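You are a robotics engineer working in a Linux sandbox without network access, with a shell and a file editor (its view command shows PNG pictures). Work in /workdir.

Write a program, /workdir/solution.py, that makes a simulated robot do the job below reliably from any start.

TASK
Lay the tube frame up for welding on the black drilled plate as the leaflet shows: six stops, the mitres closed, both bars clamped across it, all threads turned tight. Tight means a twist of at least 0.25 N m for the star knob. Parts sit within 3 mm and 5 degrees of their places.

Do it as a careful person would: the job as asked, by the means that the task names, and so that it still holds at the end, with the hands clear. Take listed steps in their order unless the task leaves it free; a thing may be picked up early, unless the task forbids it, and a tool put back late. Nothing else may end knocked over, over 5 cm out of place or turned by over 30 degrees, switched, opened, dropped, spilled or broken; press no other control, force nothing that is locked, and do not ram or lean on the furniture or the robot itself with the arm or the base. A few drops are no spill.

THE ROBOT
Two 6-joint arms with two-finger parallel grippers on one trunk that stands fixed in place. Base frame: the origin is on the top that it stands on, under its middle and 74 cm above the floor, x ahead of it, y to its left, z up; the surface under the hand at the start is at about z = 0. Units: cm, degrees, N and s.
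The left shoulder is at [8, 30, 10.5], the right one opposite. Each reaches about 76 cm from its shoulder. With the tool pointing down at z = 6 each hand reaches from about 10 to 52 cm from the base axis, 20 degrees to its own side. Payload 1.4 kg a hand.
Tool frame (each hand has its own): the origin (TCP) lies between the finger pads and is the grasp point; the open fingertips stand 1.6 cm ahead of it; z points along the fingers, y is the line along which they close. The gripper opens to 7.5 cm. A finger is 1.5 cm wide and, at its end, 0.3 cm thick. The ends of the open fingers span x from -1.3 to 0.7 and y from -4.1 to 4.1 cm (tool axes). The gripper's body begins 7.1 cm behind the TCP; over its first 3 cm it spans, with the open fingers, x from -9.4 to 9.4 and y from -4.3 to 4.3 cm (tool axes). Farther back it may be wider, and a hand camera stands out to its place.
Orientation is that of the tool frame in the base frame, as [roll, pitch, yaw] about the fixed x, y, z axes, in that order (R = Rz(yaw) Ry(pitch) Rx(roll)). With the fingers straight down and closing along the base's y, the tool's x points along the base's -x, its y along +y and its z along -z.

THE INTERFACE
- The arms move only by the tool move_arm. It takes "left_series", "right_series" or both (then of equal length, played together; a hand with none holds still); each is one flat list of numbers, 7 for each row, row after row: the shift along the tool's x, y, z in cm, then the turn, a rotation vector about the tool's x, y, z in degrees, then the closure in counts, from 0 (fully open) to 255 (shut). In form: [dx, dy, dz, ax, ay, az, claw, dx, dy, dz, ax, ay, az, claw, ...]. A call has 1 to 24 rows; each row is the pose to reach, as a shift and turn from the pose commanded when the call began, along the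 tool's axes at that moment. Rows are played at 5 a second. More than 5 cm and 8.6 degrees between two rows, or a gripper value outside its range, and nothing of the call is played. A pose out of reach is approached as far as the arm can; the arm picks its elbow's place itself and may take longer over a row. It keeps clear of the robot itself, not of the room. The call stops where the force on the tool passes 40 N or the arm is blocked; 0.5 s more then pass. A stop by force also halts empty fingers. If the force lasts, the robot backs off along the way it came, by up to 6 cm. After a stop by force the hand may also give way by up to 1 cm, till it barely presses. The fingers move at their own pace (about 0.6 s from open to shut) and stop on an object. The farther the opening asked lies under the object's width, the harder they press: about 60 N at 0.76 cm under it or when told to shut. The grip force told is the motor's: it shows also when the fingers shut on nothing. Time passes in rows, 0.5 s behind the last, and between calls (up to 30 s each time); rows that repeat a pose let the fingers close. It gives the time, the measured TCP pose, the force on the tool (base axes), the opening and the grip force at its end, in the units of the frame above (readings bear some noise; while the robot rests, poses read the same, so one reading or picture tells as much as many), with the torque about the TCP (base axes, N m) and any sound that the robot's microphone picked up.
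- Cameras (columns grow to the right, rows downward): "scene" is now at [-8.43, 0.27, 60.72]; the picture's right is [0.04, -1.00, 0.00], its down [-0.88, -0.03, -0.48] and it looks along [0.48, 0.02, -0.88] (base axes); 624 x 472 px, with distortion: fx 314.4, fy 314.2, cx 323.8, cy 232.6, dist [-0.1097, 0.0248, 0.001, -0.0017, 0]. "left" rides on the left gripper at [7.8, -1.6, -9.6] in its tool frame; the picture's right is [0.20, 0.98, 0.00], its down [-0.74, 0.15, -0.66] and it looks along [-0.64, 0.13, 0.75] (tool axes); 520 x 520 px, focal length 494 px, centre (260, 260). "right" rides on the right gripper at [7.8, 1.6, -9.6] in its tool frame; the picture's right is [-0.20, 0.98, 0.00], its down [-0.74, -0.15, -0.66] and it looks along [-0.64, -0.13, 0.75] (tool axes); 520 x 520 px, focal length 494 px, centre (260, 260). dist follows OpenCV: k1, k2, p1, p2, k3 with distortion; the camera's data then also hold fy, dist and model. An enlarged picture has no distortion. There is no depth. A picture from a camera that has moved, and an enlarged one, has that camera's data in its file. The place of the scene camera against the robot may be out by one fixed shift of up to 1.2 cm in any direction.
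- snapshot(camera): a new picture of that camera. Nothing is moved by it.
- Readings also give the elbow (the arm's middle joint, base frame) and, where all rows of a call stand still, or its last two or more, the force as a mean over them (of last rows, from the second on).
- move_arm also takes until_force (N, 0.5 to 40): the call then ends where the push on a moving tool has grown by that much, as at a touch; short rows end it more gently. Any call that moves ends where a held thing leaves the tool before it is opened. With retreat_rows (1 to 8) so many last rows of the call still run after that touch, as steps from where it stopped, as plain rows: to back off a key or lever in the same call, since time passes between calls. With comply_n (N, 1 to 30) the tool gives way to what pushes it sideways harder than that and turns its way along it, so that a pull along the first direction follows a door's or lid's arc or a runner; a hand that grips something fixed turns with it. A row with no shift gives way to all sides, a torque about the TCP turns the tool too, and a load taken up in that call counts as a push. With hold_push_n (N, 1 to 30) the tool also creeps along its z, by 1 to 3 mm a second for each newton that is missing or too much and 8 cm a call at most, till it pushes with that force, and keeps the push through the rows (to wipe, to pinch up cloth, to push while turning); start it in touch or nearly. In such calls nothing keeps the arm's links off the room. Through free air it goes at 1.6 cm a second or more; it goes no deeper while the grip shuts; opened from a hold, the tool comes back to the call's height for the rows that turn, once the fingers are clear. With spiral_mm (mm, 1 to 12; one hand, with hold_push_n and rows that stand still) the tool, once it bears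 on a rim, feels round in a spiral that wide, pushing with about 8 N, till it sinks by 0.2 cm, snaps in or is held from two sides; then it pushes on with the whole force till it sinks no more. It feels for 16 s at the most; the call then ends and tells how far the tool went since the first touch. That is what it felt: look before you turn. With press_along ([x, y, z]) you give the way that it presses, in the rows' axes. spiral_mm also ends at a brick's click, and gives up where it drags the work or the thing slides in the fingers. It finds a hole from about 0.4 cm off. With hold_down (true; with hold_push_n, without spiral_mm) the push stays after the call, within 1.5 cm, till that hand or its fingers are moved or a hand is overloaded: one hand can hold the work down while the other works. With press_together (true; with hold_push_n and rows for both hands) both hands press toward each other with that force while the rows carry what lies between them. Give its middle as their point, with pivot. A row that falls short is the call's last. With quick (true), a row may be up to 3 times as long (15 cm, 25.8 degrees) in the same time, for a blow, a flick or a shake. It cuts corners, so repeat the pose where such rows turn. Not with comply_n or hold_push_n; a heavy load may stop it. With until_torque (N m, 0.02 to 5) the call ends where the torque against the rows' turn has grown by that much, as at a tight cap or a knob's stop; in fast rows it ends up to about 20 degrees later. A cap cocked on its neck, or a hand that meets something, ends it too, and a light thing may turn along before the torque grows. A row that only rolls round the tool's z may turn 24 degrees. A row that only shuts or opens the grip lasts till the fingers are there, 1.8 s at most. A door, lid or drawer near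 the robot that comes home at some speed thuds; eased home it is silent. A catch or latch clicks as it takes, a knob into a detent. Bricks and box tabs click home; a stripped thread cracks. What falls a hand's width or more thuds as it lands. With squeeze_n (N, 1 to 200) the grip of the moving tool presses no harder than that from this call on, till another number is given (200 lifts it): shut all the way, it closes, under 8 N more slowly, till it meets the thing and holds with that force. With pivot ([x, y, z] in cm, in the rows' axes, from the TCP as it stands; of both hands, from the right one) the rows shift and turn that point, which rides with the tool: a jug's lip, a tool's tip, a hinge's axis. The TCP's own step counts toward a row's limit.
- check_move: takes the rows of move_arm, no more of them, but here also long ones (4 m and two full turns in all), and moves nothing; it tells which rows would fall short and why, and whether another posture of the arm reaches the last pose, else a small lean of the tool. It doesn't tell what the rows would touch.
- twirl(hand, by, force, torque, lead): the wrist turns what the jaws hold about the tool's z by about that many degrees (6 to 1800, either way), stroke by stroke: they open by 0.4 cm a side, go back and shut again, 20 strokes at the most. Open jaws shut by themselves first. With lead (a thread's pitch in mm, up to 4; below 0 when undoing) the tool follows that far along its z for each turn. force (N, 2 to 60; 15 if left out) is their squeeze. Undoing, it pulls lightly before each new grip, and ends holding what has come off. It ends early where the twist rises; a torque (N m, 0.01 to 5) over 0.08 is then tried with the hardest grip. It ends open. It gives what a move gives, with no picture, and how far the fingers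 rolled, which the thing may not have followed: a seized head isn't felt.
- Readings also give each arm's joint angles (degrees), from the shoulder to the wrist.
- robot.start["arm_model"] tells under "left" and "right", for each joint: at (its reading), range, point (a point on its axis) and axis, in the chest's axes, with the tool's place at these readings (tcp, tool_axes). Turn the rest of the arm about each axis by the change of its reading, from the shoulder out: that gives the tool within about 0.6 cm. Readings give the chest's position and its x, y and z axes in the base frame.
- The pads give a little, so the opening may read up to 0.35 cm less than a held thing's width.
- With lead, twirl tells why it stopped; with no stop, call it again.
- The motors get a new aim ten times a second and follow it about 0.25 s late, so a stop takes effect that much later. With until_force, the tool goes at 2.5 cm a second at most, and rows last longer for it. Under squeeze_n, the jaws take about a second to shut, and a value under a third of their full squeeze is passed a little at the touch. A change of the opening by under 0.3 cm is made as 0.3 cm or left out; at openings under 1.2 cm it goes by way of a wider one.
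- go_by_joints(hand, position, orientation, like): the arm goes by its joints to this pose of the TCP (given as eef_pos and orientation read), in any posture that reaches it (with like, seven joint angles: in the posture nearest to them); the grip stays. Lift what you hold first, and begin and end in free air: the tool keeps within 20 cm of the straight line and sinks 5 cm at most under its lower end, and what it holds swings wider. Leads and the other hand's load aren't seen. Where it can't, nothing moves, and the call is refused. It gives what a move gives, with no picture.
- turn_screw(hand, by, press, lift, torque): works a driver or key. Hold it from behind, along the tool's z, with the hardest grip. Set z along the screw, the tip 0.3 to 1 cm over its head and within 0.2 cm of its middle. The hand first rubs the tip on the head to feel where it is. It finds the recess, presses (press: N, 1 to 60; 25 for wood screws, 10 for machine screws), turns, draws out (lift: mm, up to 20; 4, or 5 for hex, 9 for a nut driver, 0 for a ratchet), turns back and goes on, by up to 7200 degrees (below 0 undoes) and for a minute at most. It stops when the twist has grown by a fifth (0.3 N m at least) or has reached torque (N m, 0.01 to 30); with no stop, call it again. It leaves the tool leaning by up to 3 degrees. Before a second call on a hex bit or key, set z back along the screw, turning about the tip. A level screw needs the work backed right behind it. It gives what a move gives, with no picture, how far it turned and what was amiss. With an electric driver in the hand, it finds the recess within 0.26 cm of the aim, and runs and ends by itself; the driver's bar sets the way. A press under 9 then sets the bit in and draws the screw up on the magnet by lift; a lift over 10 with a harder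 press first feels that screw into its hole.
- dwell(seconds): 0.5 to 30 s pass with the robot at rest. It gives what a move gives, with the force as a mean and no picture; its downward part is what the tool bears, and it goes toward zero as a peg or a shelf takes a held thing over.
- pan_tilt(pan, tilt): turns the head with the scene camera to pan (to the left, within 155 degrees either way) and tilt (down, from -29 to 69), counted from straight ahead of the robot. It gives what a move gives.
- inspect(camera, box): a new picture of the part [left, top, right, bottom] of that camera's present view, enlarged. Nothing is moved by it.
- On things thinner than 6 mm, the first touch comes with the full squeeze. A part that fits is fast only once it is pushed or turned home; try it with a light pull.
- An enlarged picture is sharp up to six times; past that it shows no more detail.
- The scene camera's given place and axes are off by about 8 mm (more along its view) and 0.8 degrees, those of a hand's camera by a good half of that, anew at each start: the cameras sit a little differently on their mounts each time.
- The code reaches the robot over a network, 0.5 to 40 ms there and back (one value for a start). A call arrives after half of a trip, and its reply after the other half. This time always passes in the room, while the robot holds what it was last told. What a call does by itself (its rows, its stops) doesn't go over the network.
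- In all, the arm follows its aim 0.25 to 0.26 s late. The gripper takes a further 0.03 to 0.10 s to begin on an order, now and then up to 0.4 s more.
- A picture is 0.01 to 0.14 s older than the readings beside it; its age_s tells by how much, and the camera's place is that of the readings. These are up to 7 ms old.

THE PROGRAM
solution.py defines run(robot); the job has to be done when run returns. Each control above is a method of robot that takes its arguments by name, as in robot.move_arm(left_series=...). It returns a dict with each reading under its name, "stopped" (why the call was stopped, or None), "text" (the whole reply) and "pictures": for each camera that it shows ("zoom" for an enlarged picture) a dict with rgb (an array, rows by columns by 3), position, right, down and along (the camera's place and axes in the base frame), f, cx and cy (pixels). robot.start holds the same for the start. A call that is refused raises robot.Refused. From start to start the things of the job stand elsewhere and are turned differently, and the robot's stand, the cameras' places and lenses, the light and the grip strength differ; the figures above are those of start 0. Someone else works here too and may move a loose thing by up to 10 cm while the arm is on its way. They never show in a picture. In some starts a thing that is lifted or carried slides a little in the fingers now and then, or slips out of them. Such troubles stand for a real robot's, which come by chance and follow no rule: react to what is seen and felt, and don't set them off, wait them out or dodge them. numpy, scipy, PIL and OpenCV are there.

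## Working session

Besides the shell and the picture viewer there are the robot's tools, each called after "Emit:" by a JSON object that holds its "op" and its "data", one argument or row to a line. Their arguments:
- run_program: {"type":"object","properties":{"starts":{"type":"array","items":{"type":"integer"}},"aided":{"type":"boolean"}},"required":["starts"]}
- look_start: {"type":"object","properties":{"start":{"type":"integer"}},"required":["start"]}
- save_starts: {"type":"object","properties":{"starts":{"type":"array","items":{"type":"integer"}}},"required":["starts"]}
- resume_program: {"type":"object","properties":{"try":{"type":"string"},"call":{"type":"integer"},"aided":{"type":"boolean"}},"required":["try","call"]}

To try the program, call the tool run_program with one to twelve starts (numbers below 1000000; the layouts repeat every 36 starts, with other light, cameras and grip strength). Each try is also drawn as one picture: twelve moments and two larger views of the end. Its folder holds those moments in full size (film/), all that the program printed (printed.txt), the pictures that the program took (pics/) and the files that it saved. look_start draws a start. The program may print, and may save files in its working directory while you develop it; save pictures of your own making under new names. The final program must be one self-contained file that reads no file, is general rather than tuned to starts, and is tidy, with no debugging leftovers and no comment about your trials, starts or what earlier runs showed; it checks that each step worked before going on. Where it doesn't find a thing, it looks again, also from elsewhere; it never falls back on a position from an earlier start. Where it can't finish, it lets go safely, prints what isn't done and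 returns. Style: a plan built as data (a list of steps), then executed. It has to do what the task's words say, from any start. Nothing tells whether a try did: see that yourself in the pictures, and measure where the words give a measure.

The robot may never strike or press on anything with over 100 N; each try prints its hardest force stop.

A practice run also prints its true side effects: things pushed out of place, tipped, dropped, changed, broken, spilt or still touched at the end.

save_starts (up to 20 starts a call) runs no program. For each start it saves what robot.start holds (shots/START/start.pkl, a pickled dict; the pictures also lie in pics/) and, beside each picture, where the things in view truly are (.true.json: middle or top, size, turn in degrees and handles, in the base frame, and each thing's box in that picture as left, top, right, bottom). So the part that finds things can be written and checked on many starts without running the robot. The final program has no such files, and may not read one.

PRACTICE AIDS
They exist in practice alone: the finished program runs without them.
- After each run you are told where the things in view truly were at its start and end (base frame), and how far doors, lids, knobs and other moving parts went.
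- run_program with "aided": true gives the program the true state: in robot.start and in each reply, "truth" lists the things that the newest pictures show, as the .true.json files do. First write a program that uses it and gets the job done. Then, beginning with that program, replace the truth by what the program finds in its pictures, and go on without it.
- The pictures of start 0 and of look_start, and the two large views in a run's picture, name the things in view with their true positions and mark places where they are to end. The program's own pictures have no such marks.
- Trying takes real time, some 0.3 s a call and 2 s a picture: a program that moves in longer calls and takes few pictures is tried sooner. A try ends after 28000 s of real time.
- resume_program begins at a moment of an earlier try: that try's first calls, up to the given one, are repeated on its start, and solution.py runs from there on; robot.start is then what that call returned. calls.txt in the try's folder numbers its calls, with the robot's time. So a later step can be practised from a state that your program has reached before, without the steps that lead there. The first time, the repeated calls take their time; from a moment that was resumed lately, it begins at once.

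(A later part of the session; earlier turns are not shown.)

```bash
cd /workdir/dev; cat parts/h_grips.py
```

```text
# ---------------------------------------------------------------- choosing grips

HOVER = 4.8
PICK_GAPS = (1.0, 0.6, 0.35)
RELEASE_GAP = 0.4
RELAY_COST = 30.0
STOP_HEIGHT = 3.2
DIP = 5.0
TUBE_TOP = PLATE_TOP + 2.5
BAR_TOP = TUBE_TOP + 1.4
SLOTS = {
    PIN: [flat_pose(x, y, PLATE_TOP - PIN_SHANK, 0) for x, y in ((-10, -10), (-10, 10), (10, -10), (10, 10), (0, -15), (0, 15))],
    LONG_TUBE: [flat_pose(7.45 * sign, 0, PLATE_TOP, 90 * sign) for sign in (-1, 1)],
    SHORT_TUBE: [flat_pose(0, 12.45 * sign, PLATE_TOP, 90 + 90 * sign) for sign in (-1, 1)],
    BAR: [flat_pose(*stud, TUBE_TOP, 0) for stud in STUDS],
    KNOB: [flat_pose(*stud, BAR_TOP, 0) for stud in STUDS],
}


class Handling:
    """The ways to hold a kind of part: tool poses in its frame with their costs, and the turns that leave it the same."""

    def __init__(self, width, entry, spins, styles):
        self.width, self.entry = width, entry
        self.spins = hinge(2, np.arange(spins) * 360 / spins)
        self.grips, self.costs = (np.array(column) for column in zip(*styles))


def tip_drop(lean):
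    """How far the lowest corner of a leaning finger lies under the TCP."""
    lean = math.radians(lean)
    return FINGER_TIP * math.cos(lean) + max(0.7 * math.sin(lean), -0.5 * math.sin(lean))


def beam_styles(kind, offsets, yaws):
    return [(tool_pose((offset, 0, clear + tip_drop(lean)), yaw, lean), (lean / 25) ** 2 + (offset / 2.4) ** 2 + 2 * clear)
            for offset in offsets for yaw in yaws for lean in (-25, -12, 0, 10, 20, 30, 40) for clear in (0.3, 0.4 * kind.size[2])]


def round_styles(leans, lows):
    return [(tool_pose((0, 0, low + tip_drop(lean)), 0, lean), (lean / 25) ** 2 + 1.5 * (low - lows[0]))
            for lean in leans for low in lows]


def lying_styles():
    """Grips with the fingertips, which keep off the table beside a lying pin: across its head, or by its two ends."""
    styles = [(hinge(0, side, PIN.middle) @ tool_pose(0.85 * Z, 0), 6.0) for side in (-90, 90)]
    for lean in (-118, -110, -100, -90, -75, -60, -52, -46, -42, 58, 63, 70, 80, 90, 105, 120, 132):
        slant = lean - math.copysign(90, lean)
        back = (tip_drop(slant) - 0.9) / math.cos(math.radians(slant))
        styles += [(tool_pose(level * Z, 0, lean) @ pose(-back * Z), cost) for level, cost in ((4.0, 5.0), (2.5, 10.0))]
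    return styles


HANDLING = {
    PIN: Handling(2.4, 2.8, 24, round_styles((-40, -25, -12, 0, 12, 25, 33, 40, 50, 60), (2.6, 3.4, 4.2)) + lying_styles()),
    LONG_TUBE: Handling(2.5, 3.8, 1, beam_styles(LONG_TUBE, (-9, -6, -4, -2, 0, 2, 4, 6, 9), (0, 180))),
    SHORT_TUBE: Handling(2.5, 3.8, 1, beam_styles(SHORT_TUBE, (-4.2, -3.6, -3, 0, 3, 3.6, 4.2), (0, 180))),
    BAR: Handling(2.6, 3.0, 2, beam_styles(BAR, (-6.5, -4, -2, 0, 2, 4, 6.5), (0,))),
    KNOB: Handling(3.9, 1.6, 24, round_styles((-25, -12, 0, 12, 25, 33, 40), (0.7, 1.5))),
}


def span(kind, grips):
    """The width between the pads, for tool poses in the part's frame."""
    return np.where(np.abs(grips[..., 2, 1]) > 0.7, kind.size[2], HANDLING[kind].width)


@dataclass
class Reach:
    """For each style of grip, how an arm best holds a part in one place: the cost, the tool pose and the opening."""
    cost: np.ndarray
    tool: np.ndarray
    opening: np.ndarray


@dataclass
class Carry:
    cost: float
    arm: Arm
    part: Part
    style: int
    grasp: np.ndarray
    opening: float
    slot: np.ndarray
    release: np.ndarray
    number: int = None
    setbacks: int = 0


def way_out(tools):
    """The direction nearest to straight up in which the open fingers slide off a part."""
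    across = tools[..., :3, 1]
    return unit(Z - across * across[..., 2:])


def raised(tools, height):
    tools = tools.copy()
    tools[..., :3, 3] += height * way_out(tools)
    return tools


def over_table(tools):
    """Whether the fingertips, the rails and the camera all keep over the table."""
    corners = np.array([(0.7, 0, FINGER_TIP), (-0.5, 0, FINGER_TIP), (-9.4, 0, -4.3), (9.6, 0, -9.2)])
    return (carried(tools, corners)[..., 2].min(-1) > 0.1) & (np.abs(tools[..., 2, 1]) < 0.62)


def strain(arm, tools, straight):
    """Cost of the postures for these poses, from which the hand must rise straight by so much and then to a hover."""
    room = joint_room(arm.joints_at(tools)) - 2
    able = room > 0
    if able.any():
        room[able] = np.minimum(room[able], joint_room(arm.joints_at(raised(tools[able], straight))) - 1)
        room[able] *= joint_room(arm.joints_near(raised(tools[able], HOVER + 0.5))) > 0
    return np.where(room > 0, 12 / (np.abs(room) + 3), np.inf)


def finger_room(opening, solids, tools):
    """The room that the hand has to spare in these poses, among solids and over the table."""
    skin = hand_skin(opening, 0.45)
    points = carried(tools, skin)
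    extra = 0.5 * (skin[:, 2] < -4)
    return np.minimum((distance_to(solids, points) - extra).min(1), (points[..., 2] - extra).min(1) * 2) - 0.15


def reach_for(bench, arm, kind, frame, gaps, without=(), styles=True, skew=0.0):
    """How the arm can hold a part that lies in this frame, with one of these gaps beside each finger.

    With skew the hand leans sideways by so many degrees, and tips the part as it shuts.
    """
    handling, gaps = HANDLING[kind], np.array(gaps)
    tools = frame @ handling.spins @ nudge_about(pose(1.6 * kind.middle), skew * np.eye(6)[3]) @ handling.grips[:, None]
    widths = np.broadcast_to(span(kind, handling.grips)[:, None] + abs(skew) / 20, tools.shape[:2])
    cost, opening = np.full(widths.shape, np.inf), np.zeros(widths.shape)
    able = np.reshape(styles, (-1, 1)) & over_table(tools)
    cost[able] = strain(arm, tools[able], handling.entry if on_plate(frame[:3, 3]) else 1.5) + 10 * tools[able][:, 2, 1] ** 2
    for width in np.unique(widths[np.isfinite(cost)]):
        able = np.isfinite(cost) & (widths == width)
        near = [planes for planes in bench.solids(without) if distance_to([planes], apply(frame, kind.skin)).min() < 15]
        rooms = np.array([in_batches(partial(finger_room, width + 2 * space, near), tools[able], 25) for space in gaps])
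        costs = np.where(rooms > 0, 0.5 / (np.abs(rooms) + 0.05) + 1.5 / gaps[:, None], np.inf)
        cost[able] += costs.min(0) + abs(skew) / 8
        opening[able] = width + 2 * gaps[costs.argmin(0)]
    able = np.isfinite(cost)
    if able.any():
        far = np.min([arm.clearances(arm.joints_near(raised(tools[able], height)), bench.tall_solids(arm), np.median(opening[able]))
                      for height in (0, HOVER)], 0)
        cost[able] += np.where((far[:, 0] > 0.2) & (far.min(1) > -1.2), 5 * ramp(far.min(1), 4, 1) + 12 * ramp(far.min(1), 1.5, -1.2), np.inf)
    if on_plate(frame[:3, 3]):
        holes = carried(inverse(tools @ camera_seat(arm.side)), bench.empty_holes())
        slopes = holes[..., :2] / np.abs(holes[..., 2:])
        cost += 6 / (1 + ((np.abs(slopes[..., 0]) < 0.45) & (np.abs(slopes[..., 1] - 0.13) < 0.33)).sum(-1))
        if kind is KNOB:
            cost[able] += np.clip(70 - arm.joints_at(tools[able])[:, 5], 0, None) / 10
    for failed in bench.failures:
        apart = step_of(inverse(failed) @ tools) / np.repeat([1.5, 15], 3)
        cost += 6 * np.exp(-(apart ** 2).sum(-1) / 2) + 10 * np.exp(-(apart ** 2).sum(-1) * 8)
    best = np.arange(len(cost)), cost.argmin(1)
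    return Reach(cost[best], tools[best], opening[best])


def pick_reach(bench, arm, part):
    """A part that is in hand already can only be held as it is; a pin in a tight spot may be taken askew."""
    carry, count = bench.carry, len(HANDLING[part.kind].grips)
    if carry and carry.part is part:
        cost = np.where((np.arange(count) == carry.style) & (arm is carry.arm), 0.0, np.inf)
        return Reach(cost, np.tile(carry.grasp, (count, 1, 1)), np.full(count, carry.opening))
    reach = reach_for(bench, arm, part.kind, part.frame, PICK_GAPS, [part])
    if part.kind is PIN and part.tilt < 45 and not on_plate(part.middle) and reach.cost.min() > 9:
        for skew in (-33, -24, -12, 12, 24, 33):
            other = reach_for(bench, arm, PIN, part.frame, PICK_GAPS, [part], -HANDLING[PIN].grips[:, 2, 2] > 0.8, skew)
            better = other.cost < reach.cost
            for mine, theirs in zip(vars(reach).values(), vars(other).values()):
                mine[better] = theirs[better]
    return reach


def place_reach(bench, arm, kind, slot, parts, styles=True):
    """Parts that lie in the slot already are no obstacles; a knob goes onto its stud from an upright hand."""
    gone = [part for part in parts if overlap(part, Part(kind, slot))]
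    if kind is KNOB and on_plate(slot[:3, 3]):
        styles = styles & (HANDLING[KNOB].grips[:, 2, 2] < -0.999)
    return reach_for(bench, arm, kind, slot, (RELEASE_GAP,), gone, styles)


def carry_of(arm, part, pick, place):
    cost = pick.cost + place.cost + HANDLING[part.kind].costs
    style = cost.argmin()
    slot = place.tool[style] @ inverse(HANDLING[part.kind].grips[style])
    return Carry(cost[style], arm, part, style, pick.tool[style], pick.opening[style], slot, place.tool[style])


def spots_for(bench, part):
    """Frames in which a part may be put by for a new grip: on the free table, and for a pin in a spare hole."""
    kind = part.kind
    yaws = np.arange(0, 180 if kind is BAR else 1 if kind is KNOB else 360, 20.0)
    rest = hinge(1, 90, (-2.7, 0, 1.2)) if kind is PIN else np.eye(4)
    places = apply(bench.base, level_grid((6, -56), (56, 57), 0, 1 / 3).reshape(-1, 3))
    solids = bench.solids([part]) + bench.parked_solids()
    places = places[(distance_to(solids, places) > 4) & (np.abs(places[:, 1]) < 48)]
    frames = np.array([pose(place) for place in places])[:, None] @ hinge(2, yaws) @ rest
    frames = frames.reshape(-1, 4, 4)
    spine = np.outer(np.linspace(-0.5, 0.5, 9), kind.size * (X if kind.oblong else Z)) + kind.middle
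    room = distance_to(solids, carried(frames, spine)).min(1) - kind.size[1] / 2
    frames, costs = frames[room > 1.5], 6 / room[room > 1.5] + 6 * (kind is PIN)
    if kind is PIN:
        spare = [pose(hole - PIN_SHANK * Z) for hole in bench.empty_holes()
                 if all(norm((hole - slot[:3, 3])[:2]) > 1 for slot in SLOTS[PIN])]
        frames, costs = np.concatenate([frames, spare]), np.append(costs, np.zeros(len(spare)))
    return frames, costs


def rough_costs(arm, kind, frames, style_costs):
    """What it costs at best to reach each of the frames with one of the cheapest styles, things around aside."""
    handling = HANDLING[kind]
    spins = handling.spins[::max(1, len(handling.spins) // 8)]
    costs, tries = np.full(len(frames), np.inf), np.zeros(len(frames))
    for style in np.argsort(style_costs)[:np.isfinite(style_costs).sum()]:
        tools = frames[:, None] @ spins @ handling.grips[style]
        able = over_table(tools) & (np.abs(tools[..., 2, 1]) < 0.1) & (tries < (8 if kind.oblong else 3))[:, None]
        cost = np.full(able.shape, np.inf)
        cost[able] = strain(arm, tools[able], 1.5)
        costs, tries = np.minimum(costs, cost.min(1) + style_costs[style]), tries + able.any(1)
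    return costs


def plan_relay(bench, part, picks, places):
    """A carry to a spot from which the part can go on into a slot, or failing that comes nearer to the plate."""
    kind, own = part.kind, HANDLING[part.kind].costs
    frames, costs = spots_for(bench, part)
    there = np.min([rough_costs(arm, kind, frames, pick.cost + own) for arm, pick in picks.items()], 0)
    onward = np.min([rough_costs(arm, kind, frames, place.cost + own) for (arm, _), place in places.items()], 0)
    nearer = 60 + np.linalg.norm(frames[:, :2, 3] - (-20, 0), axis=1) / 2
    rough = costs + there + np.minimum(onward, nearer)
    options = []
    for spot in np.argsort(rough)[:30]:
        if np.isinf(rough[spot]) or sum(carry.cost < 60 for carry in options) >= 3:
            break
        carry = min((carry_of(arm, part, pick, place_reach(bench, arm, kind, frames[spot], [part], np.isfinite(pick.cost)))
                     for arm, pick in picks.items()), key=lambda carry: carry.cost)
        if np.isfinite(carry.cost):
            again = {arm: reach_for(bench, arm, kind, frames[spot], PICK_GAPS, [part]) for arm in picks}
            rest = min((again[arm].cost + place.cost + own).min() for (arm, _), place in places.items())
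            carry.cost += costs[spot] + min(rest, nearer[spot])
            options.append(carry)
    return min(options, key=lambda carry: carry.cost, default=None)


def plan_carry(bench, kind):
    """The next carry of a part of this kind: into an open slot where one grip does it, else to a spot between."""
    parts = [bench.carry.part] if bench.carry else [part for part in bench.loose if part.kind is kind]
    numbers = [number for number in range(KIT[kind]) if (kind, number) not in bench.placed]
    arms = list(bench.arms.values())
    picks = {part: {arm: pick_reach(bench, arm, part) for arm in arms} for part in parts}
    places = {(arm, number): place_reach(bench, arm, kind, SLOTS[kind][number], parts) for arm in arms for number in numbers}
    direct = [[min((carry_of(arm, part, picks[part][arm], places[arm, number]) for arm in arms), key=lambda carry: carry.cost)
               for number in numbers] for part in parts]
    for carry in (carry for row in direct for carry in row):
        blocked = any(overlap(other, Part(kind, carry.slot)) for other in parts if other is not carry.part)
        if blocked or bench.carry and bench.carry.setbacks >= 2:
            carry.cost = np.inf
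    costs = np.array([[min(carry.cost, RELAY_COST) for carry in row] for row in direct]).reshape(len(parts), len(numbers))
    pairs = sorted(zip(*linear_sum_assignment(costs)), key=lambda pair: costs[pair])
    for row, column in pairs:
        carry = direct[row][column]
        carry.number = numbers[column]
        relay = plan_relay(bench, parts[row], picks[parts[row]], places) if carry.cost >= RELAY_COST else None
        if relay and relay.cost < carry.cost + 10:
            return relay
        if np.isfinite(carry.cost):
            return carry
    raise Setback(f"no {kind.name} is found that can be gripped")
```

```bash
cd /workdir/dev; sed -n 1,330p parts/i_skills.py
```

```text
# ---------------------------------------------------------------- picking up


def motion(kind, old, new):
    """The least motion that takes a part from one frame to another; a round part keeps its spin."""
    if kind.oblong:
        return new @ inverse(old)
    return pose(new[:3, 3], turn_onto(old[:3, 2], new[:3, 2])) @ pose(-old[:3, 3])


def hover(bench, arm, tool, heights, back=0.0):
    """Travels to the first of these heights over a pose where the arm has room; back draws the hand away from it too."""
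    aways = [way_out(tool) - share * back * tool[:3, 2] * (1, 1, 0) * (tool[2, 0] < 0) for share in (1, 0)]
    postures = arm.joints_near(np.array([shifted(tool, height * away) for away in aways for height in heights]))
    postures = postures[joint_room(postures) > 0]
    if not len(postures):
        raise Setback(f"the {arm.side} hand cannot get over its aim")
    bench.travel(arm, postures[np.minimum(arm.clearances(postures, bench.tall_solids(arm)).min(1), 1.5).argmax()])


def rise(arm, height, stride=1.0):
    """Lifts the hand straight off, as far toward that height as the arm reaches."""
    tool = arm.tool
    goals = np.array([shifted(tool, way_out(tool) * height * share) for share in np.linspace(1, 0.1, 10)])
    arm.slide(goals[(joint_room(arm.joints_near(goals)) > 0).argmax()], stride)


def refit(part, views, window=0.0):
    """A resting part fitted anew from near where it is believed to be."""
    trial = slide_part(part, views[0], window) if window else part
    tip = 4.0 if 3 < part.tilt < 85 else 0.2
    spin = 0.1 if part.kind is PIN and part.tilt < 60 else 3 if part.kind.oblong else 10
    return fit_part(trial, views, (0.4, 0.4, 0.08, tip, tip, spin), pose(trial.middle))


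def refind(bench, arm, part):
    """Looks at a loose part from the hand and gives the motion by which its place has been put right."""
    view = arm.look(bench.solids([part]))
    found = max((refit(part, [view], size) for size in (0.0, 0.7, 1.5)), key=lambda trial: trial.merit)
    trace("refind", found, view, found.frame[:3, 3] - part.frame[:3, 3])
    if found.seen < 0.15:
        return np.eye(4)
    if found.merit < 0.35 or norm(found.middle - part.middle) > 1.5:
        bench.phantoms.append(part)
        raise Setback(f"a {part.kind.name} is not where it was")
    change, part.frame = motion(part.kind, part.frame, found.frame), found.frame
    return change


def centred(part, tool):
    """The part in the tool's frame, once the shut pads have squared it."""
    frame = inverse(tool) @ part.frame
    across = frame[:3, 2] if abs(frame[1, 2]) > 0.7 else frame[:3, 1] if part.kind.oblong else Y - frame[:3, 2] * frame[1, 2]
    frame = pose(rotation=turn_onto(across * np.sign(across[1]), Y)) @ frame
    return Part(part.kind, shifted(frame, -Y * apply(frame, part.kind.middle)[1]))


def width_of(held):
    return float(span(held.kind, inverse(held.frame)))


def holds(arm, held):
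    return -0.6 < arm.opening - width_of(held) < 0.35


def check_grip(arm, held):
    if not holds(arm, held):
        raise Setback(f"the {arm.side} hand does not hold the {held.kind.name}")


def grip(bench, carry):
    """Takes hold of a part where it lies."""
    arm, part, grasp = carry.arm, carry.part, carry.grasp
    bench.use(arm)
    arm.set_fingers(carry.opening)
    bench.failures.append(grasp)
    hover(bench, arm, grasp, (7, 6, HOVER), back=1.0)
    grasp = refind(bench, arm, part) @ grasp
    bench.failures[-1] = grasp
    if not arm.allows(arm.joints_near(np.array([raised(grasp, height) for height in (HOVER - 0.7, 2, 0)]))):
        raise Barred(f"the {arm.side} hand would meet the robot at the {part.kind.name}")
    hover(bench, arm, grasp, (HOVER, HOVER - 0.7))
    up = way_out(grasp)
    top = apply(part.frame, part.kind.skin)
    top = top[np.linalg.norm((top - grasp[:3, 3])[:, :2], axis=1) < 4]
    entry = min(((top - grasp[:3, 3]) @ up).max() + FINGER_TIP + 0.3, HOVER - RUN_UP)
    for _ in range(3):
        arm.stroke(shifted(grasp, entry * up), up, [grasp])
        grasp = refind(bench, arm, part) @ grasp
        miss = step_of(inverse(arm.tool) @ grasp)
        trace("miss", miss)
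        if (np.abs(miss[:3]) < (0.6 if part.kind.oblong else 0.25, 0.25, 0.35)).all():
            break
        if abs(miss[2]) < 0.5:
            arm.take_up(grasp)
        rise(arm, entry)
    else:
        raise Setback(f"the fingers do not get round the {part.kind.name}")
    held = centred(part, arm.tool)
    arm.set_fingers(0.0, 5)
    trace("grip", arm.opening, arm.reply[arm.side + "_grasp_force"])
    check_grip(arm, held)
    arm.held, carry.grasp, bench.carry = held, grasp, carry
    bench.loose = [other for other in bench.loose if other is not part]
    bench.placed = {key: other for key, other in bench.placed.items() if other is not part}
    bench.failures.pop()


def head_views(bench, part):
    """Enlarged scene pictures of a part: one, or one of either end of a long tube."""
    length = part.kind.size[0]
    spans = [(sign * (length / 2 - 3), 7) for sign in (-1, 1)] if length > 20 else [(0, max(5, length / 2 + 1.5))]
    views = [bench.head.zoom(apply(part.frame, part.kind.middle + offset * X), reach) for offset, reach in spans]
    for view in views:
        view.screens = bench.solids([part]) + bench.arm_solids()
    return views


def between_ends(part, views):
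    """A beam shifted along itself to where the head sees its ends, if it does."""
    trials = [Part(part.kind, part.frame @ pose(X * shift)) for shift in (0, -0.9, 0.9)]
    found = max((fit_part(trial, views, (0.4, 0.05, 0.05, 0.1, 0.2, 0.2), trial.frame, (0.45, 0.3, 0.15, 0.08)) for trial in trials),
                key=lambda trial: trial.support + trial.ends)
    shift = (inverse(part.frame) @ found.frame)[0, 3] if found.ends > 0.6 else 0.0
    return Part(part.kind, part.frame @ pose(X * shift), found.support, ends=found.ends)


def beam_in_hand(part, tool, view, others):
    """A held beam as the hand's view and the head's show it; it may have slid or swung between the pads."""
    pivot = pose(tool[:3, 3], part.frame[:3, :3])

    def fitted(trial, reaches):
        trial = fit_part(trial, [view], (0.12, 0.06, 0.25, 0.6, 4, 0.6), pivot, reaches)
        return trial, between_ends(trial, others)

    part = between_ends(part, others)
    near, far = fitted(part, (0.15, 0.08))
    if near.support < 0.8:
        swung = [Part(part.kind, nudge_about(pivot, np.array([0, 0, drop, 0, swing, 0])) @ part.frame)
                 for drop in (0.5, 0, -0.5, -1) for swing in range(-40, 41, 5)]
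        swung = sorted((fit_part(trial, [view], (0.3, 0.06, 0.25, 0.6, 4, 0.6), pivot) for trial in swung), key=lambda trial: -trial.support)
        best = max((fitted(trial, (0.15, 0.08)) for trial in swung[:6]), key=lambda pair: pair[0].support + pair[1].support)
        if best[0].support + best[1].support > near.support + far.support + 0.12:
            near, far = best
    trace("ends", far, *others, far.ends)
    return Part(part.kind, far.frame, near.support)


def round_in_hand(part, tool, view):
    """A held pin or knob as the hand's view shows it."""
    spins = (0, 17, 34) if part.kind is KNOB else (0,)
    spread = (0.25, 0.06, 0.25, 0.6, 4, 8 if part.kind is KNOB else 0.6)
    found = max((fit_part(Part(part.kind, part.frame @ hinge(2, spin)), [view], spread, tool) for spin in spins),
                key=lambda trial: trial.merit)
    if found.support < 0.8:
        swung = [Part(part.kind, nudge_about(tool, np.array([0, 0, drop, 0, swing, 0])) @ found.frame)
                 for drop in (-0.5, 0, 0.5, 1) for swing in range(-30, 31, 10)]
        found = max([found] + [fit_part(trial, [view], spread, tool) for trial in swung],
                    key=lambda trial: trial.merit + 0.08 * (trial is found))
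    return found


def inspect_load(bench, arm, view):
    """Finds anew how the part sits in the fingers; gives it as it hangs in the room."""
    check_grip(arm, arm.held)
    tool = view.frame @ inverse(arm.camera) @ arm.tool
    part = Part(arm.held.kind, tool @ arm.held.frame)
    found = beam_in_hand(part, tool, view, head_views(bench, part)) if part.kind.oblong else round_in_hand(part, tool, view)
    trace("load", found, view, step_of(inverse(tool) @ found.frame @ inverse(arm.held.frame)))
    if found.support > 0.45:
        arm.held = Part(part.kind, inverse(tool) @ found.frame)
    return Part(part.kind, tool @ arm.held.frame)


# ---------------------------------------------------------------- putting down


def aim_at(bench, arm, slot):
    """Looks at the plate and the held part, and gives the tool pose that has the part in the slot."""
    view = bench.sight_plate(arm)
    trace("holes", view.holes, step_of(inverse(arm.camera) @ view.frame))
    part = inspect_load(bench, arm, view)
    return motion(part.kind, part.frame, slot) @ arm.tool


def height_over(arm, goal):
    return arm.tool[2, 3] - goal[2, 3]


def off(slot, along=0.0, inward=0.0, height=0.0, dip=0.0):
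    """The motion that takes a part out of its slot by so much, its +x end dipped by so many degrees."""
    return nudge_about(slot, np.array([along, inward, height, 0, dip, 0]))


def approach(bench, arm, slot, route):
    """Takes the held part along a route of offsets from its slot, once its aim holds at the first of them."""
    goal = aim_at(bench, arm, slot)
    up = (route[0] - route[1]) @ slot[:, 3]
    up = up[:3] / up[2]
    for _ in range(3):
        arm.stroke(route[0] @ goal, up)
        arm.take_up(route[0] @ goal)
        goal = aim_at(bench, arm, slot)
        miss = (arm.tool - route[0] @ goal)[:3, 3]
        trace("aim", miss, arm.trim)
        if norm(miss * (1, 1, 0.6)) < 0.2:
            break
    arm.stroke(route[0] @ goal, up, [offset @ goal for offset in route[1:]], 0.25)
    trace("enter", (arm.tool - route[-1] @ goal)[:3, 3], arm.reply[arm.side + "_force"])
    return goal


def circle(arm, middle, radii):
    """Goes once round a pose, level, at radii that grow from the first to the second."""
    steps = ring(1, 0, 12) * np.linspace(*radii, 12)[:, None]
    arm.follow(arm.joints_at(np.array([shifted(middle, step) for step in steps])))


def press(arm, goal, way, most):
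    """Pushes ever harder toward a pose, till the tool is there or the push has grown to most."""
    for force in np.arange(0, most + 0.1, 0.3):
        arm.push = force * way
        arm.follow(arm.joints_at(goal[None]))
        trace("push", force, (arm.tool - goal)[:3, 3], step_of(inverse(goal) @ arm.tool)[3:])
        if (arm.tool - goal)[:3, 3] @ way > -0.03:
            break


def touch_down(arm, goal):
    """Lowers the held part till it bears on what is under it, with a wiggle where it binds."""
    for _ in range(3):
        arm.slide(shifted(goal, -0.3 * Z), 0.4)
        trace("down", (arm.tool - goal)[:3, 3], arm.reply[arm.side + "_force"])
        if height_over(arm, goal) < 0.35:
            return
        circle(arm, shifted(goal, -0.7 * Z), (0.3, 0.5))
    raise Setback(f"the {arm.held.kind.name} sticks on its way down")


def feel_in(bench, arm, slot, level):
    """Lowers the held part into or onto a round mate that it meets at that height, spiralling on the rim if need be."""
    for attempt in range(4):
        inside = off(slot, height=level - 1.2)
        goal = approach(bench, arm, slot, [off(slot, height=level + 0.4), inside])
        rim = min(height_over(arm, goal), level + 0.2)
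        radii = np.linspace(0.1, 0.7 + 0.1 * attempt, 7)
        for span in zip(radii, radii[1:]):
            if height_over(arm, goal) < level - 0.65 or height_over(arm, goal) < rim - 0.3:
                return touch_down(arm, goal)
            circle(arm, shifted(goal, (rim - 0.55) * Z), span)
            trace("feel", (arm.tool - goal)[:3, 3], arm.reply[arm.side + "_force"])
        rise(arm, 1.5)
    raise Setback(f"the {arm.held.kind.name} does not go into its place")


def settle(bench, arm, slot, goal, within):
    """Sets the held beam down over again till its miss along, across and in heading is within these."""
    bias, level = np.zeros(6), np.array([1, 1, 0, 0, 0, 1])
    for _ in range(4):
        aim = nudge_about(slot, bias) @ goal
        arm.stroke(off(slot, height=0.1) @ aim, Z, [off(slot, height=-0.25) @ aim], 0.3)
        goal = aim_at(bench, arm, slot)
        miss = step_of(inverse(slot) @ arm.tool @ inverse(goal) @ slot)
        trace("settle", miss)
        if (np.abs(miss[level > 0]) < within).all():
            break
        bias -= 0.6 * miss * level
    if height_over(arm, goal) > 0.5:
        raise Setback(f"something lies under the {arm.held.kind.name}")
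    return goal


def work_in(arm, slot, goal):
    """Slides the held short tube to a pose with a dying sway, by which it finds the middle between two mitres."""
    bias = np.zeros(2)
    for sway in np.linspace(0.25, 0.0, 7):
        arm.follow(arm.joints_near(np.array([off(slot, bias[0] + sway * way, bias[1], -0.1) @ goal for way in (1, 1, -1, -1, 0)])))
        miss = ((goal - arm.tool)[:3, 3] @ slot[:3, :3])[:2]
        trace("work", miss, bias)
        if norm(miss) < 0.05:
            break
        bias += np.clip(miss * (0.4, 0.9), -0.15, 0.15)


def put_by(bench, carry):
    """Sets a part down on the table, where it rights itself if it hangs askew."""
    arm = carry.arm
    goal = aim_at(bench, arm, carry.slot)
    if gap(goal, carry.release)[1] > 12:
        goal = carry.release
    arm.stroke(shifted(goal, 2.5 * Z), Z, [shifted(goal, -0.3 * Z)])
    if height_over(arm, goal) > 0.6:
        arm.slide(shifted(goal, -1.2 * Z), 0.3)


def seat_stop(bench, carry):
    feel_in(bench, carry.arm, carry.slot, PIN_SHANK)


def lay_long_tube(bench, carry):
    arm, slot = carry.arm, carry.slot
    inside = off(slot, inward=0.2, height=STOP_HEIGHT - 1.2)
    goal = approach(bench, arm, slot, [off(slot, inward=0.35, height=STOP_HEIGHT + 0.4), inside])
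    if height_over(arm, inside @ goal) > 0.7:
        raise Setback("the long tube does not go down between the stops")
    true_long_tube(bench, arm, slot, goal)


def true_long_tube(bench, arm, slot, goal):
    """Midway between the plate's ends, and out against the stops."""
    goal = settle(bench, arm, slot, goal, (0.08, 0.3, 1.5))
    press(arm, off(slot, inward=-0.2, height=-0.15) @ goal, -slot[:3, 1], 1.5)


def lay_short_tube(bench, carry):
    """Against its stop with one end dipped, along to that mitre, the other end down, and in till the mitres close."""
    arm, slot = carry.arm, carry.slot
    rooms = {end: joint_room(arm.joints_at(off(slot, height=3.5, dip=DIP * end) @ carry.release)) for end in (-1, 1)}
    end = max(rooms, key=rooms.get)
    route = [off(slot, along * end, inward, height, DIP * end)
             for along, inward, height in ((-0.5, 0.3, 3.7), (-0.5, 0.15, 2.85), (-0.4, -0.35, 2.55), (0.35, -0.35, 2.5))]
    for force in (0.6, 2.4, 4.2):
        goal = approach(bench, arm, slot, route)
        press(arm, off(slot, 0.45 * end, -0.35, 2.5, DIP * end) @ goal, end * slot[:3, 0], force)
        arm.push = np.minimum(1, 0.6 / (norm(arm.push) + 1e-6)) * arm.push
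        arm.follow(arm.line([route[-1] @ goal, *(off(slot, 0.45 * end, -0.35, height) @ goal for height in (1.4, 0.5))], 0.3))
        arm.push = np.zeros(3)
        trace("level", (arm.tool - goal)[:3, 3], step_of(inverse(goal) @ arm.tool)[3:], arm.reply[arm.side + "_force"])
```

```bash
cd /workdir/dev; sed -n 331,520p parts/i_skills.py; cat parts/j_plan.py
```

```text
        if height_over(arm, goal) < 1.25:
            break
        rise(arm, 2.5)
    else:
        raise Setback("the short tube does not go down between its stop and the mitres")
    touch_down(arm, off(slot, inward=-0.1) @ goal)
    work_in(arm, slot, off(slot, inward=0.16) @ aim_at(bench, arm, slot))


def lay_bar(bench, carry):
    feel_in(bench, carry.arm, carry.slot, STUD_TOP - TUBE_TOP)


def true_bar(bench, arm, slot, goal):
    settle(bench, arm, slot, goal, (0.2, 0.2, 1.5))


def start_knob(bench, carry):
    """Sets the knob on its stud and turns it on, till it stays there against a light pull."""
    arm, slot = carry.arm, carry.slot
    for _ in range(3):
        goal = approach(bench, arm, slot, [off(slot, height=1.5), off(slot, height=0.5)])
        tools = nudge_about(slot, 0.6 * np.eye(6)[2]) @ slot @ hinge(2, np.arange(25) * -WINDING_STEP) @ inverse(slot) @ goal
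        path = arm.joints_at(tools)
        path = path[np.minimum.accumulate(joint_room(path)) > 2]
        if len(path) < 10:
            raise Setback(f"the {arm.side} hand has no room to turn the star knob")
        arm.follow(path[1:], until_torque=WINDING_TORQUE)
        before = arm.tool
        arm.slide(shifted(before, 0.9 * Z), 0.3)
        trace("pull", len(path), height_over(arm, before), (before - goal)[:3, 3], arm.reply[arm.side + "_force"])
        if height_over(arm, before) < 0.5:
            arm.slide(before, 0.3)
            return
        rise(arm, 1.5)
        hover(bench, arm, carry.release, (HOVER,))
    raise Setback("the star knob does not take the thread")


SETTERS = {PIN: seat_stop, LONG_TUBE: lay_long_tube, SHORT_TUBE: lay_short_tube, BAR: lay_bar, KNOB: start_knob}


def let_go(bench, arm):
    """Opens the fingers and draws them off; gives the part as it is believed to lie."""
    part, width = Part(arm.held.kind, arm.tool @ arm.held.frame), width_of(arm.held)
    arm.held = bench.carry = None
    bench.loose.append(part)
    arm.relax()
    arm.set_fingers(width + 2 * RELEASE_GAP)
    rise(arm, 6.0, 0.7)
    return part


def set_down(bench, arm):
    """Lowers the held part where it is, till it bears on something, and lets go."""
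    for _ in range(40):
        goal = shifted(arm.tool, -Z)
        arm.slide(goal, 0.5)
        if height_over(arm, goal) > 0.6:
            break
    let_go(bench, arm)


def offset_from(part, slot):
    """Shifts and turns of a part from its slot, in the slot's axes."""
    step = step_of(inverse(slot) @ motion(part.kind, slot, part.frame) @ slot)
    return np.append(step[:3], wrap(step[3:], 180 if part.kind is BAR else 360))


def measure(part, slot, views):
    """The part fitted as one that has gone into its slot: a beam lies level there, a round part stands on its axis."""
    along, across, height, _, _, yaw = offset_from(part, slot)
    if part.kind.oblong:
        trials, spread = [slot @ flat_pose(along, across, 0, yaw)], (0.3, 0.3, 0.02, 0.1, 0.1, 2)
    else:
        spins = (0, 17, 34) if part.kind is KNOB else (0,)
        trials = [slot @ flat_pose(0, 0, level, spin) for level in (0, max(height, 0.4)) for spin in spins]
        spread = (0.05, 0.05, 0.4, 0.5, 0.5, 10 if part.kind is KNOB else 0.1)
    return max((fit_part(Part(part.kind, frame), views, spread) for frame in trials), key=lambda found: found.support)


def is_seated(part, slot):
    """Whether a part has gone into its slot, if perhaps askew."""
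    offset = np.abs(offset_from(part, slot))
    limits = (0.9, 0.9, 0.3, 4, 4, 12) if part.kind.oblong else (0.3, 0.3, 1.4 if part.kind is KNOB else 0.35, 5, 5, 180)
    return part.support > 0.45 and (offset < limits).all()


def leave_in(bench, arm, number):
    """Lets go of a part in its slot and checks that it lies there; what is in doubt is left for the next survey."""
    part = let_go(bench, arm)
    slot = SLOTS[part.kind][number]
    views = [bench.sight_plate(arm, without=[part])] + (head_views(bench, part) if part.kind.oblong else [])
    found = measure(part, slot, views)
    trace("measure", found, *views, offset_from(found, slot))
    bench.loose.remove(part)
    bench.placed[part.kind, number] = found if is_seated(found, slot) else part
    if not is_seated(found, slot):
        raise Setback(f"the {part.kind.name} is not seen to lie where it was put")


def deliver(bench, carry):
    """Takes the held part to where a carry ends, and leaves it there."""
    arm = carry.arm
    bench.failures.append(carry.release)
    hover(bench, arm, carry.release, (6, HOVER))
    (SETTERS[carry.part.kind] if on_plate(carry.slot[:3, 3]) else put_by)(bench, carry)
    bench.failures.pop()
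    if carry.number is None:
        let_go(bench, arm).frame = carry.slot
    else:
        leave_in(bench, arm, carry.number)


def regrip(bench, kind, number):
    """Takes hold of a part that lies in its slot; gives the arm."""
    part = bench.placed[kind, number]
    reaches = {arm: pick_reach(bench, arm, part) for arm in bench.arms.values()}
    carry = min((carry_of(arm, part, reach, reach) for arm, reach in reaches.items()), key=lambda carry: carry.cost)
    if np.isinf(carry.cost):
        raise Setback(f"the {kind.name} cannot be gripped where it lies")
    grip(bench, carry)
    return carry.arm


# ---------------------------------------------------------------- tightening

WINDING_STEP = 7.2
WINDING_HEIGHT = BAR_TOP + 3.1
WINDING_OPENING = 6.5
WINDING_TORQUE = 0.3
TIGHT_TORQUE = 0.55


def winding_tools(bench, arm, stud):
    """The longest run of poses, half a turn at most, in which the upright hand turns clockwise over a stud."""
    tools = np.array([tool_pose((*stud, WINDING_HEIGHT), -yaw) for yaw in np.arange(0, 720, WINDING_STEP)])
    path = arm.joints_at(tools)
    able = joint_room(path) > 2
    if able.any():
        able[able] = arm.clearances(path[able], bench.fixtures[-3:]).min(1) > 1.0
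    entries = np.isfinite(strain(arm, tools, 1.0))
    runs = [run[able[run]] for run in np.split(np.arange(len(tools)), np.flatnonzero(~able))]
    run = max((run[np.maximum.accumulate(entries[run])] for run in runs), key=len)
    return tools[run[:25]]


def holds_twist(arm, tools):
    """Turns on in small steps till the soft wrist trails by as much as the wanted twist bends it."""
    for angle in np.arange(2.5, min(45, WINDING_STEP * len(tools)), 2.5):
        goal = tools[0] @ hinge(2, angle)
        arm.follow(arm.joints_at(goal[None]))
        twist = step_of(inverse(arm.tool) @ goal)[5] / SOFTNESS[5]
        trace("twist", angle, twist, arm.reply[arm.side + "_moment"][2])
        if twist > TIGHT_TORQUE and arm.reply[arm.side + "_moment"][2] > TIGHT_TORQUE:
            return True
    return False


def tighten(bench, number):
    """Winds a started knob down, stroke by stroke, till it is tight."""
    knob = bench.placed[KNOB, number]
    runs = {arm: winding_tools(bench, arm, STUDS[number]) for arm in bench.arms.values()}
    arm = max(runs, key=lambda arm: (len(runs[arm]), -norm(apply(bench.base, arm_foot(arm.side))[:2] - STUDS[number])))
    tools = runs[arm]
    if len(tools) < 5:
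        raise Setback("no hand has room to turn the star knob")
    bench.use(arm)
    arm.set_fingers(WINDING_OPENING)
    hover(bench, arm, tools[0], (HOVER,))
    bench.sight_plate(arm)
    arm.stroke(shifted(tools[0], 2.0 * Z), Z, [tools[0]])
    path, stiff = arm.joints_at(tools), False
    for _ in range(math.ceil(10 * 360 / WINDING_STEP / len(path))):
        arm.set_fingers(0.0, 3)
        check_grip(arm, centred(knob, arm.tool))
        if stiff and holds_twist(arm, tools):
            bench.tight.add(number)
            break
        stiff = not stiff and not arm.follow(path[1:], until_torque=WINDING_TORQUE)
        trace("wind", len(path), stiff, arm.tool[:3, 3], arm.reply[arm.side + "_moment"][2])
        arm.set_fingers(WINDING_OPENING, 2)
        arm.follow(path[:np.abs(path - arm.q).sum(1).argmin() + 1:3][::-1], quick=True)
    arm.relax()
    arm.set_fingers(WINDING_OPENING)
    rise(arm, 6.0, 0.7)
    if number not in bench.tight:
        bench.loose.append(bench.placed.pop((KNOB, number)))
        raise Setback("the star knob turns without getting tight")
    knob.frame = SLOTS[KNOB][number]


# ---------------------------------------------------------------- the steps

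MOST_SETBACKS = 30
CLOSED_GAP = 0.12


def seen_from_head(bench, key):
    """A placed part as enlarged scene pictures show it now."""
    part = bench.placed[key]
    views = head_views(bench, part)
    found = measure(part, SLOTS[key[0]][key[1]], views)
    trace("head", found, *views, offset_from(found, SLOTS[key[0]][key[1]]))
    return found


def covered(bench, kind):
    """Whether a part lies on top of those of this kind."""
    return kind.oblong and any(other is KNOB or other is BAR and kind is not BAR for other, _ in bench.placed)


def survey(bench):
    """With both arms out of the way, checks what has been placed and finds all that lies loose."""
    bench.use(None)
    view = bench.head.panorama()
    bench.head.register(view, FINE_DOUBT)
    for key in [key for key in bench.placed if key[0] is not KNOB or key[1] not in bench.tight]:
        found = seen_from_head(bench, key)
        if is_seated(found, SLOTS[key[0]][key[1]]):
            bench.placed[key] = found
        elif found.seen > 0.3 and not covered(bench, key[0]):
            del bench.placed[key]
    bench.take_stock(view)
    for part in [part for part in bench.loose if part.kind in SLOTS]:
        for number, slot in enumerate(SLOTS[part.kind]):
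            if is_seated(part, slot):
                bench.loose.remove(part)
                bench.placed[part.kind, number] = part


def calibrate(bench, side):
    bench.calibrate(bench.arms[side])


def find_all(bench):
    if bench.missing():
        bench.search(list(KIT) + [BLOCK])


def lay_all(bench, kind):
    """Brings every part of a kind into a slot, by way of a spot between where one grip cannot do it."""
    for _ in range(4 * KIT[kind] + 20):
        if all((kind, number) in bench.placed for number in range(KIT[kind])):
            return
        if not bench.carry and not any(part.kind is kind for part in bench.loose):
            bench.search([kind])
        carry = plan_carry(bench, kind)
        trace("carry", kind.name, carry.arm.side, carry.number, carry.cost, carry.part.frame[:3, 3], carry.slot[:3, 3],
              carry.arm.joints_at(carry.grasp).round(), carry.arm.joints_at(carry.release).round(), carry.opening)
        if not bench.carry:
            try:
                grip(bench, carry)
            except Barred:
                continue
            rise(carry.arm, 6.0)
        deliver(bench, carry)
        checkpoint(bench, kind.name)
    raise Setback(f"a {kind.name} does not get to its place")


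def true_up(bench, kind, setter, within):
    """Sets right each beam whose miss along, across or in heading is beyond these."""
    for number, slot in 2 * list(enumerate(SLOTS[kind])):
        if not covered(bench, kind) and (np.abs(offset_from(bench.placed[kind, number], slot)[[0, 1, 5]]) > within).any():
            arm = regrip(bench, kind, number)
            setter(bench, arm, slot, aim_at(bench, arm, slot))
            leave_in(bench, arm, number)


def mitre_gap(bench, slot, end):
    """Width of the dark line in the mitre at one end of a short tube's slot."""
    corner = slot @ flat_pose(7.45 * end, 0, 2.5, -45 if end > 0 else 45)
    view = bench.head.zoom(corner[:3, 3], 4)
    profile = np.median(sample(view.grey, view.project(apply(corner, level_grid((-1, -0.8), (1, 0.8), 0, 50)))), 0)
    steel = min(np.median(profile[:15]), np.median(profile[-15:]))
    return ramp(1 - profile / steel, 0.1, 0.5).sum() / 50


def close_mitres(bench):
    """Slides each short tube toward whichever of its mitres gapes, as far as its place allows."""
    for number, slot in 2 * list(enumerate(SLOTS[SHORT_TUBE])) * (not covered(bench, SHORT_TUBE)):
        bench.use(None)
        behind, ahead = (mitre_gap(bench, slot, end) for end in (-1, 1))
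        bench.placed[SHORT_TUBE, number] = seen_from_head(bench, (SHORT_TUBE, number))
        now = offset_from(bench.placed[SHORT_TUBE, number], slot)[:2]
        wanted = now + np.array([ahead - behind, ahead + behind]) / math.sqrt(2) + (0, 0.03)
        wanted *= min(1.0, 0.24 / norm(wanted))
        trace("mitres", number, behind, ahead, now, wanted)
        if max(behind, ahead) > CLOSED_GAP and norm(wanted - now) > 0.07 or norm(now) > 0.29:
            arm = regrip(bench, SHORT_TUBE, number)
            work_in(arm, slot, off(slot, *wanted) @ aim_at(bench, arm, slot))
            leave_in(bench, arm, number)
    checkpoint(bench, "mitres")


def tighten_all(bench):
    for number in range(KIT[KNOB]):
        if number not in bench.tight:
            tighten(bench, number)


def check_work(bench):
    """With the hands clear, looks at every placed part once more; gives up on one that is off its place and clamped."""
    bench.use(None)
    for kind, number in bench.placed:
        found, slot = seen_from_head(bench, (kind, number)), SLOTS[kind][number]
        offset = offset_from(found, slot)
        if found.seen > 0.3 and not is_seated(found, slot) and not covered(bench, kind) and not bench.tight:
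            raise Setback(f"a {kind.name} has left its place")
        if found.seen > 0.3 and (found.support < 0.45 or norm(offset[:3]) > 0.35 or norm(offset[3:]) > 5) and bench.tight:
            print(f"Not done: {kind.name} {number + 1} seems to be off its place.")


# ---------------------------------------------------------------- the plan


@dataclass
class Step:
    aim: str
    action: callable
    arguments: tuple = ()


PLAN = [
    Step("look over the bench", survey),
    Step("learn the left arm's errors", calibrate, ("left",)),
    Step("learn the right arm's errors", calibrate, ("right",)),
    Step("find what the head does not see", find_all),
    Step("set the six stops", lay_all, (PIN,)),
    Step("lay the long tubes", lay_all, (LONG_TUBE,)),
    Step("true up the long tubes", true_up, (LONG_TUBE, true_long_tube, (0.16, 0.25, 1.2))),
    Step("lay the short tubes", lay_all, (SHORT_TUBE,)),
    Step("close the mitres", close_mitres),
    Step("check the frame", check_work),
    Step("lay the bars across", lay_all, (BAR,)),
    Step("square the bars", true_up, (BAR, true_bar, (0.3, 0.3, 2.5))),
    Step("start the star knobs", lay_all, (KNOB,)),
    Step("tighten the star knobs", tighten_all),
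    Step("check the work", check_work),
]


def first_open(bench, reached):
    """The step to go on with: an earlier one, if a part that it placed has left its slot or may have been pushed."""
    for index, step in enumerate(PLAN[:reached + 1]):
        if step.action is lay_all and sum(kind in step.arguments for kind, _ in bench.placed) < KIT[step.arguments[0]]:
            return index - (PLAN[index - 1].action is true_up and not bench.carry)
    return reached


def recover(bench):
    """After a setback: gets the hands free and clear, and looks round anew unless a part is still well held."""
    for arm in bench.arms.values():
        arm.relax()
        if arm.held and not holds(arm, arm.held):
            arm.held = bench.carry = None
        if not arm.held and arm.claw == 255:
            arm.set_fingers(min(arm.opening + 1.5, FULL_OPENING))
        if arm.tool[2, 3] < 13:
            rise(arm, 5.0)
    if bench.carry:
        bench.carry.setbacks += 1
    else:
        survey(bench)


def stand_down(bench):
    """Puts by whatever is still held, on the spot if nothing else will do, and parks the arms."""
    for _ in range(3):
        try:
            if bench.carry:
                carry = bench.carry
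                picks = {carry.arm: pick_reach(bench, carry.arm, carry.part)}
                relay = carry.setbacks < 4 and plan_relay(bench, carry.part, picks, {(carry.arm, 0): picks[carry.arm]})
                carry.setbacks = 4
                deliver(bench, relay) if relay else set_down(bench, carry.arm)
            return bench.use(None)
        except (Setback, bench.robot.Refused) as trouble:
            print(f"While letting go: {trouble}")


def execute(bench, index=0):
    """Works through the plan; gives the steps that are left undone."""
    setbacks, troubled = 0, False
    while index < len(PLAN) and setbacks < MOST_SETBACKS:
        try:
            if troubled:
                recover(bench)
                index, troubled = first_open(bench, index), False
                checkpoint(bench, f"recovered, step {index}")
            trace("STEP", index, PLAN[index].aim, bench.arms["left"].reply["t"], bench.arms["right"].reply["t"])
            PLAN[index].action(bench, *PLAN[index].arguments)
            index += 1
            checkpoint(bench, f"step {index} next")
        except (Setback, bench.robot.Refused) as trouble:
            print(f"While trying to {PLAN[index].aim}: {trouble}")
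            trace("SETBACK", trouble)
            setbacks, troubled = setbacks + 1, True
    return PLAN[index:]


def run(robot):
    try:
        bench = Bench(robot)
    except Setback as trouble:
        print(f"Nothing is done: {trouble}.")
        return
    undone = execute(bench)
    stand_down(bench)
    for step in undone:
        print(f"Not done: {step.aim}.")
```

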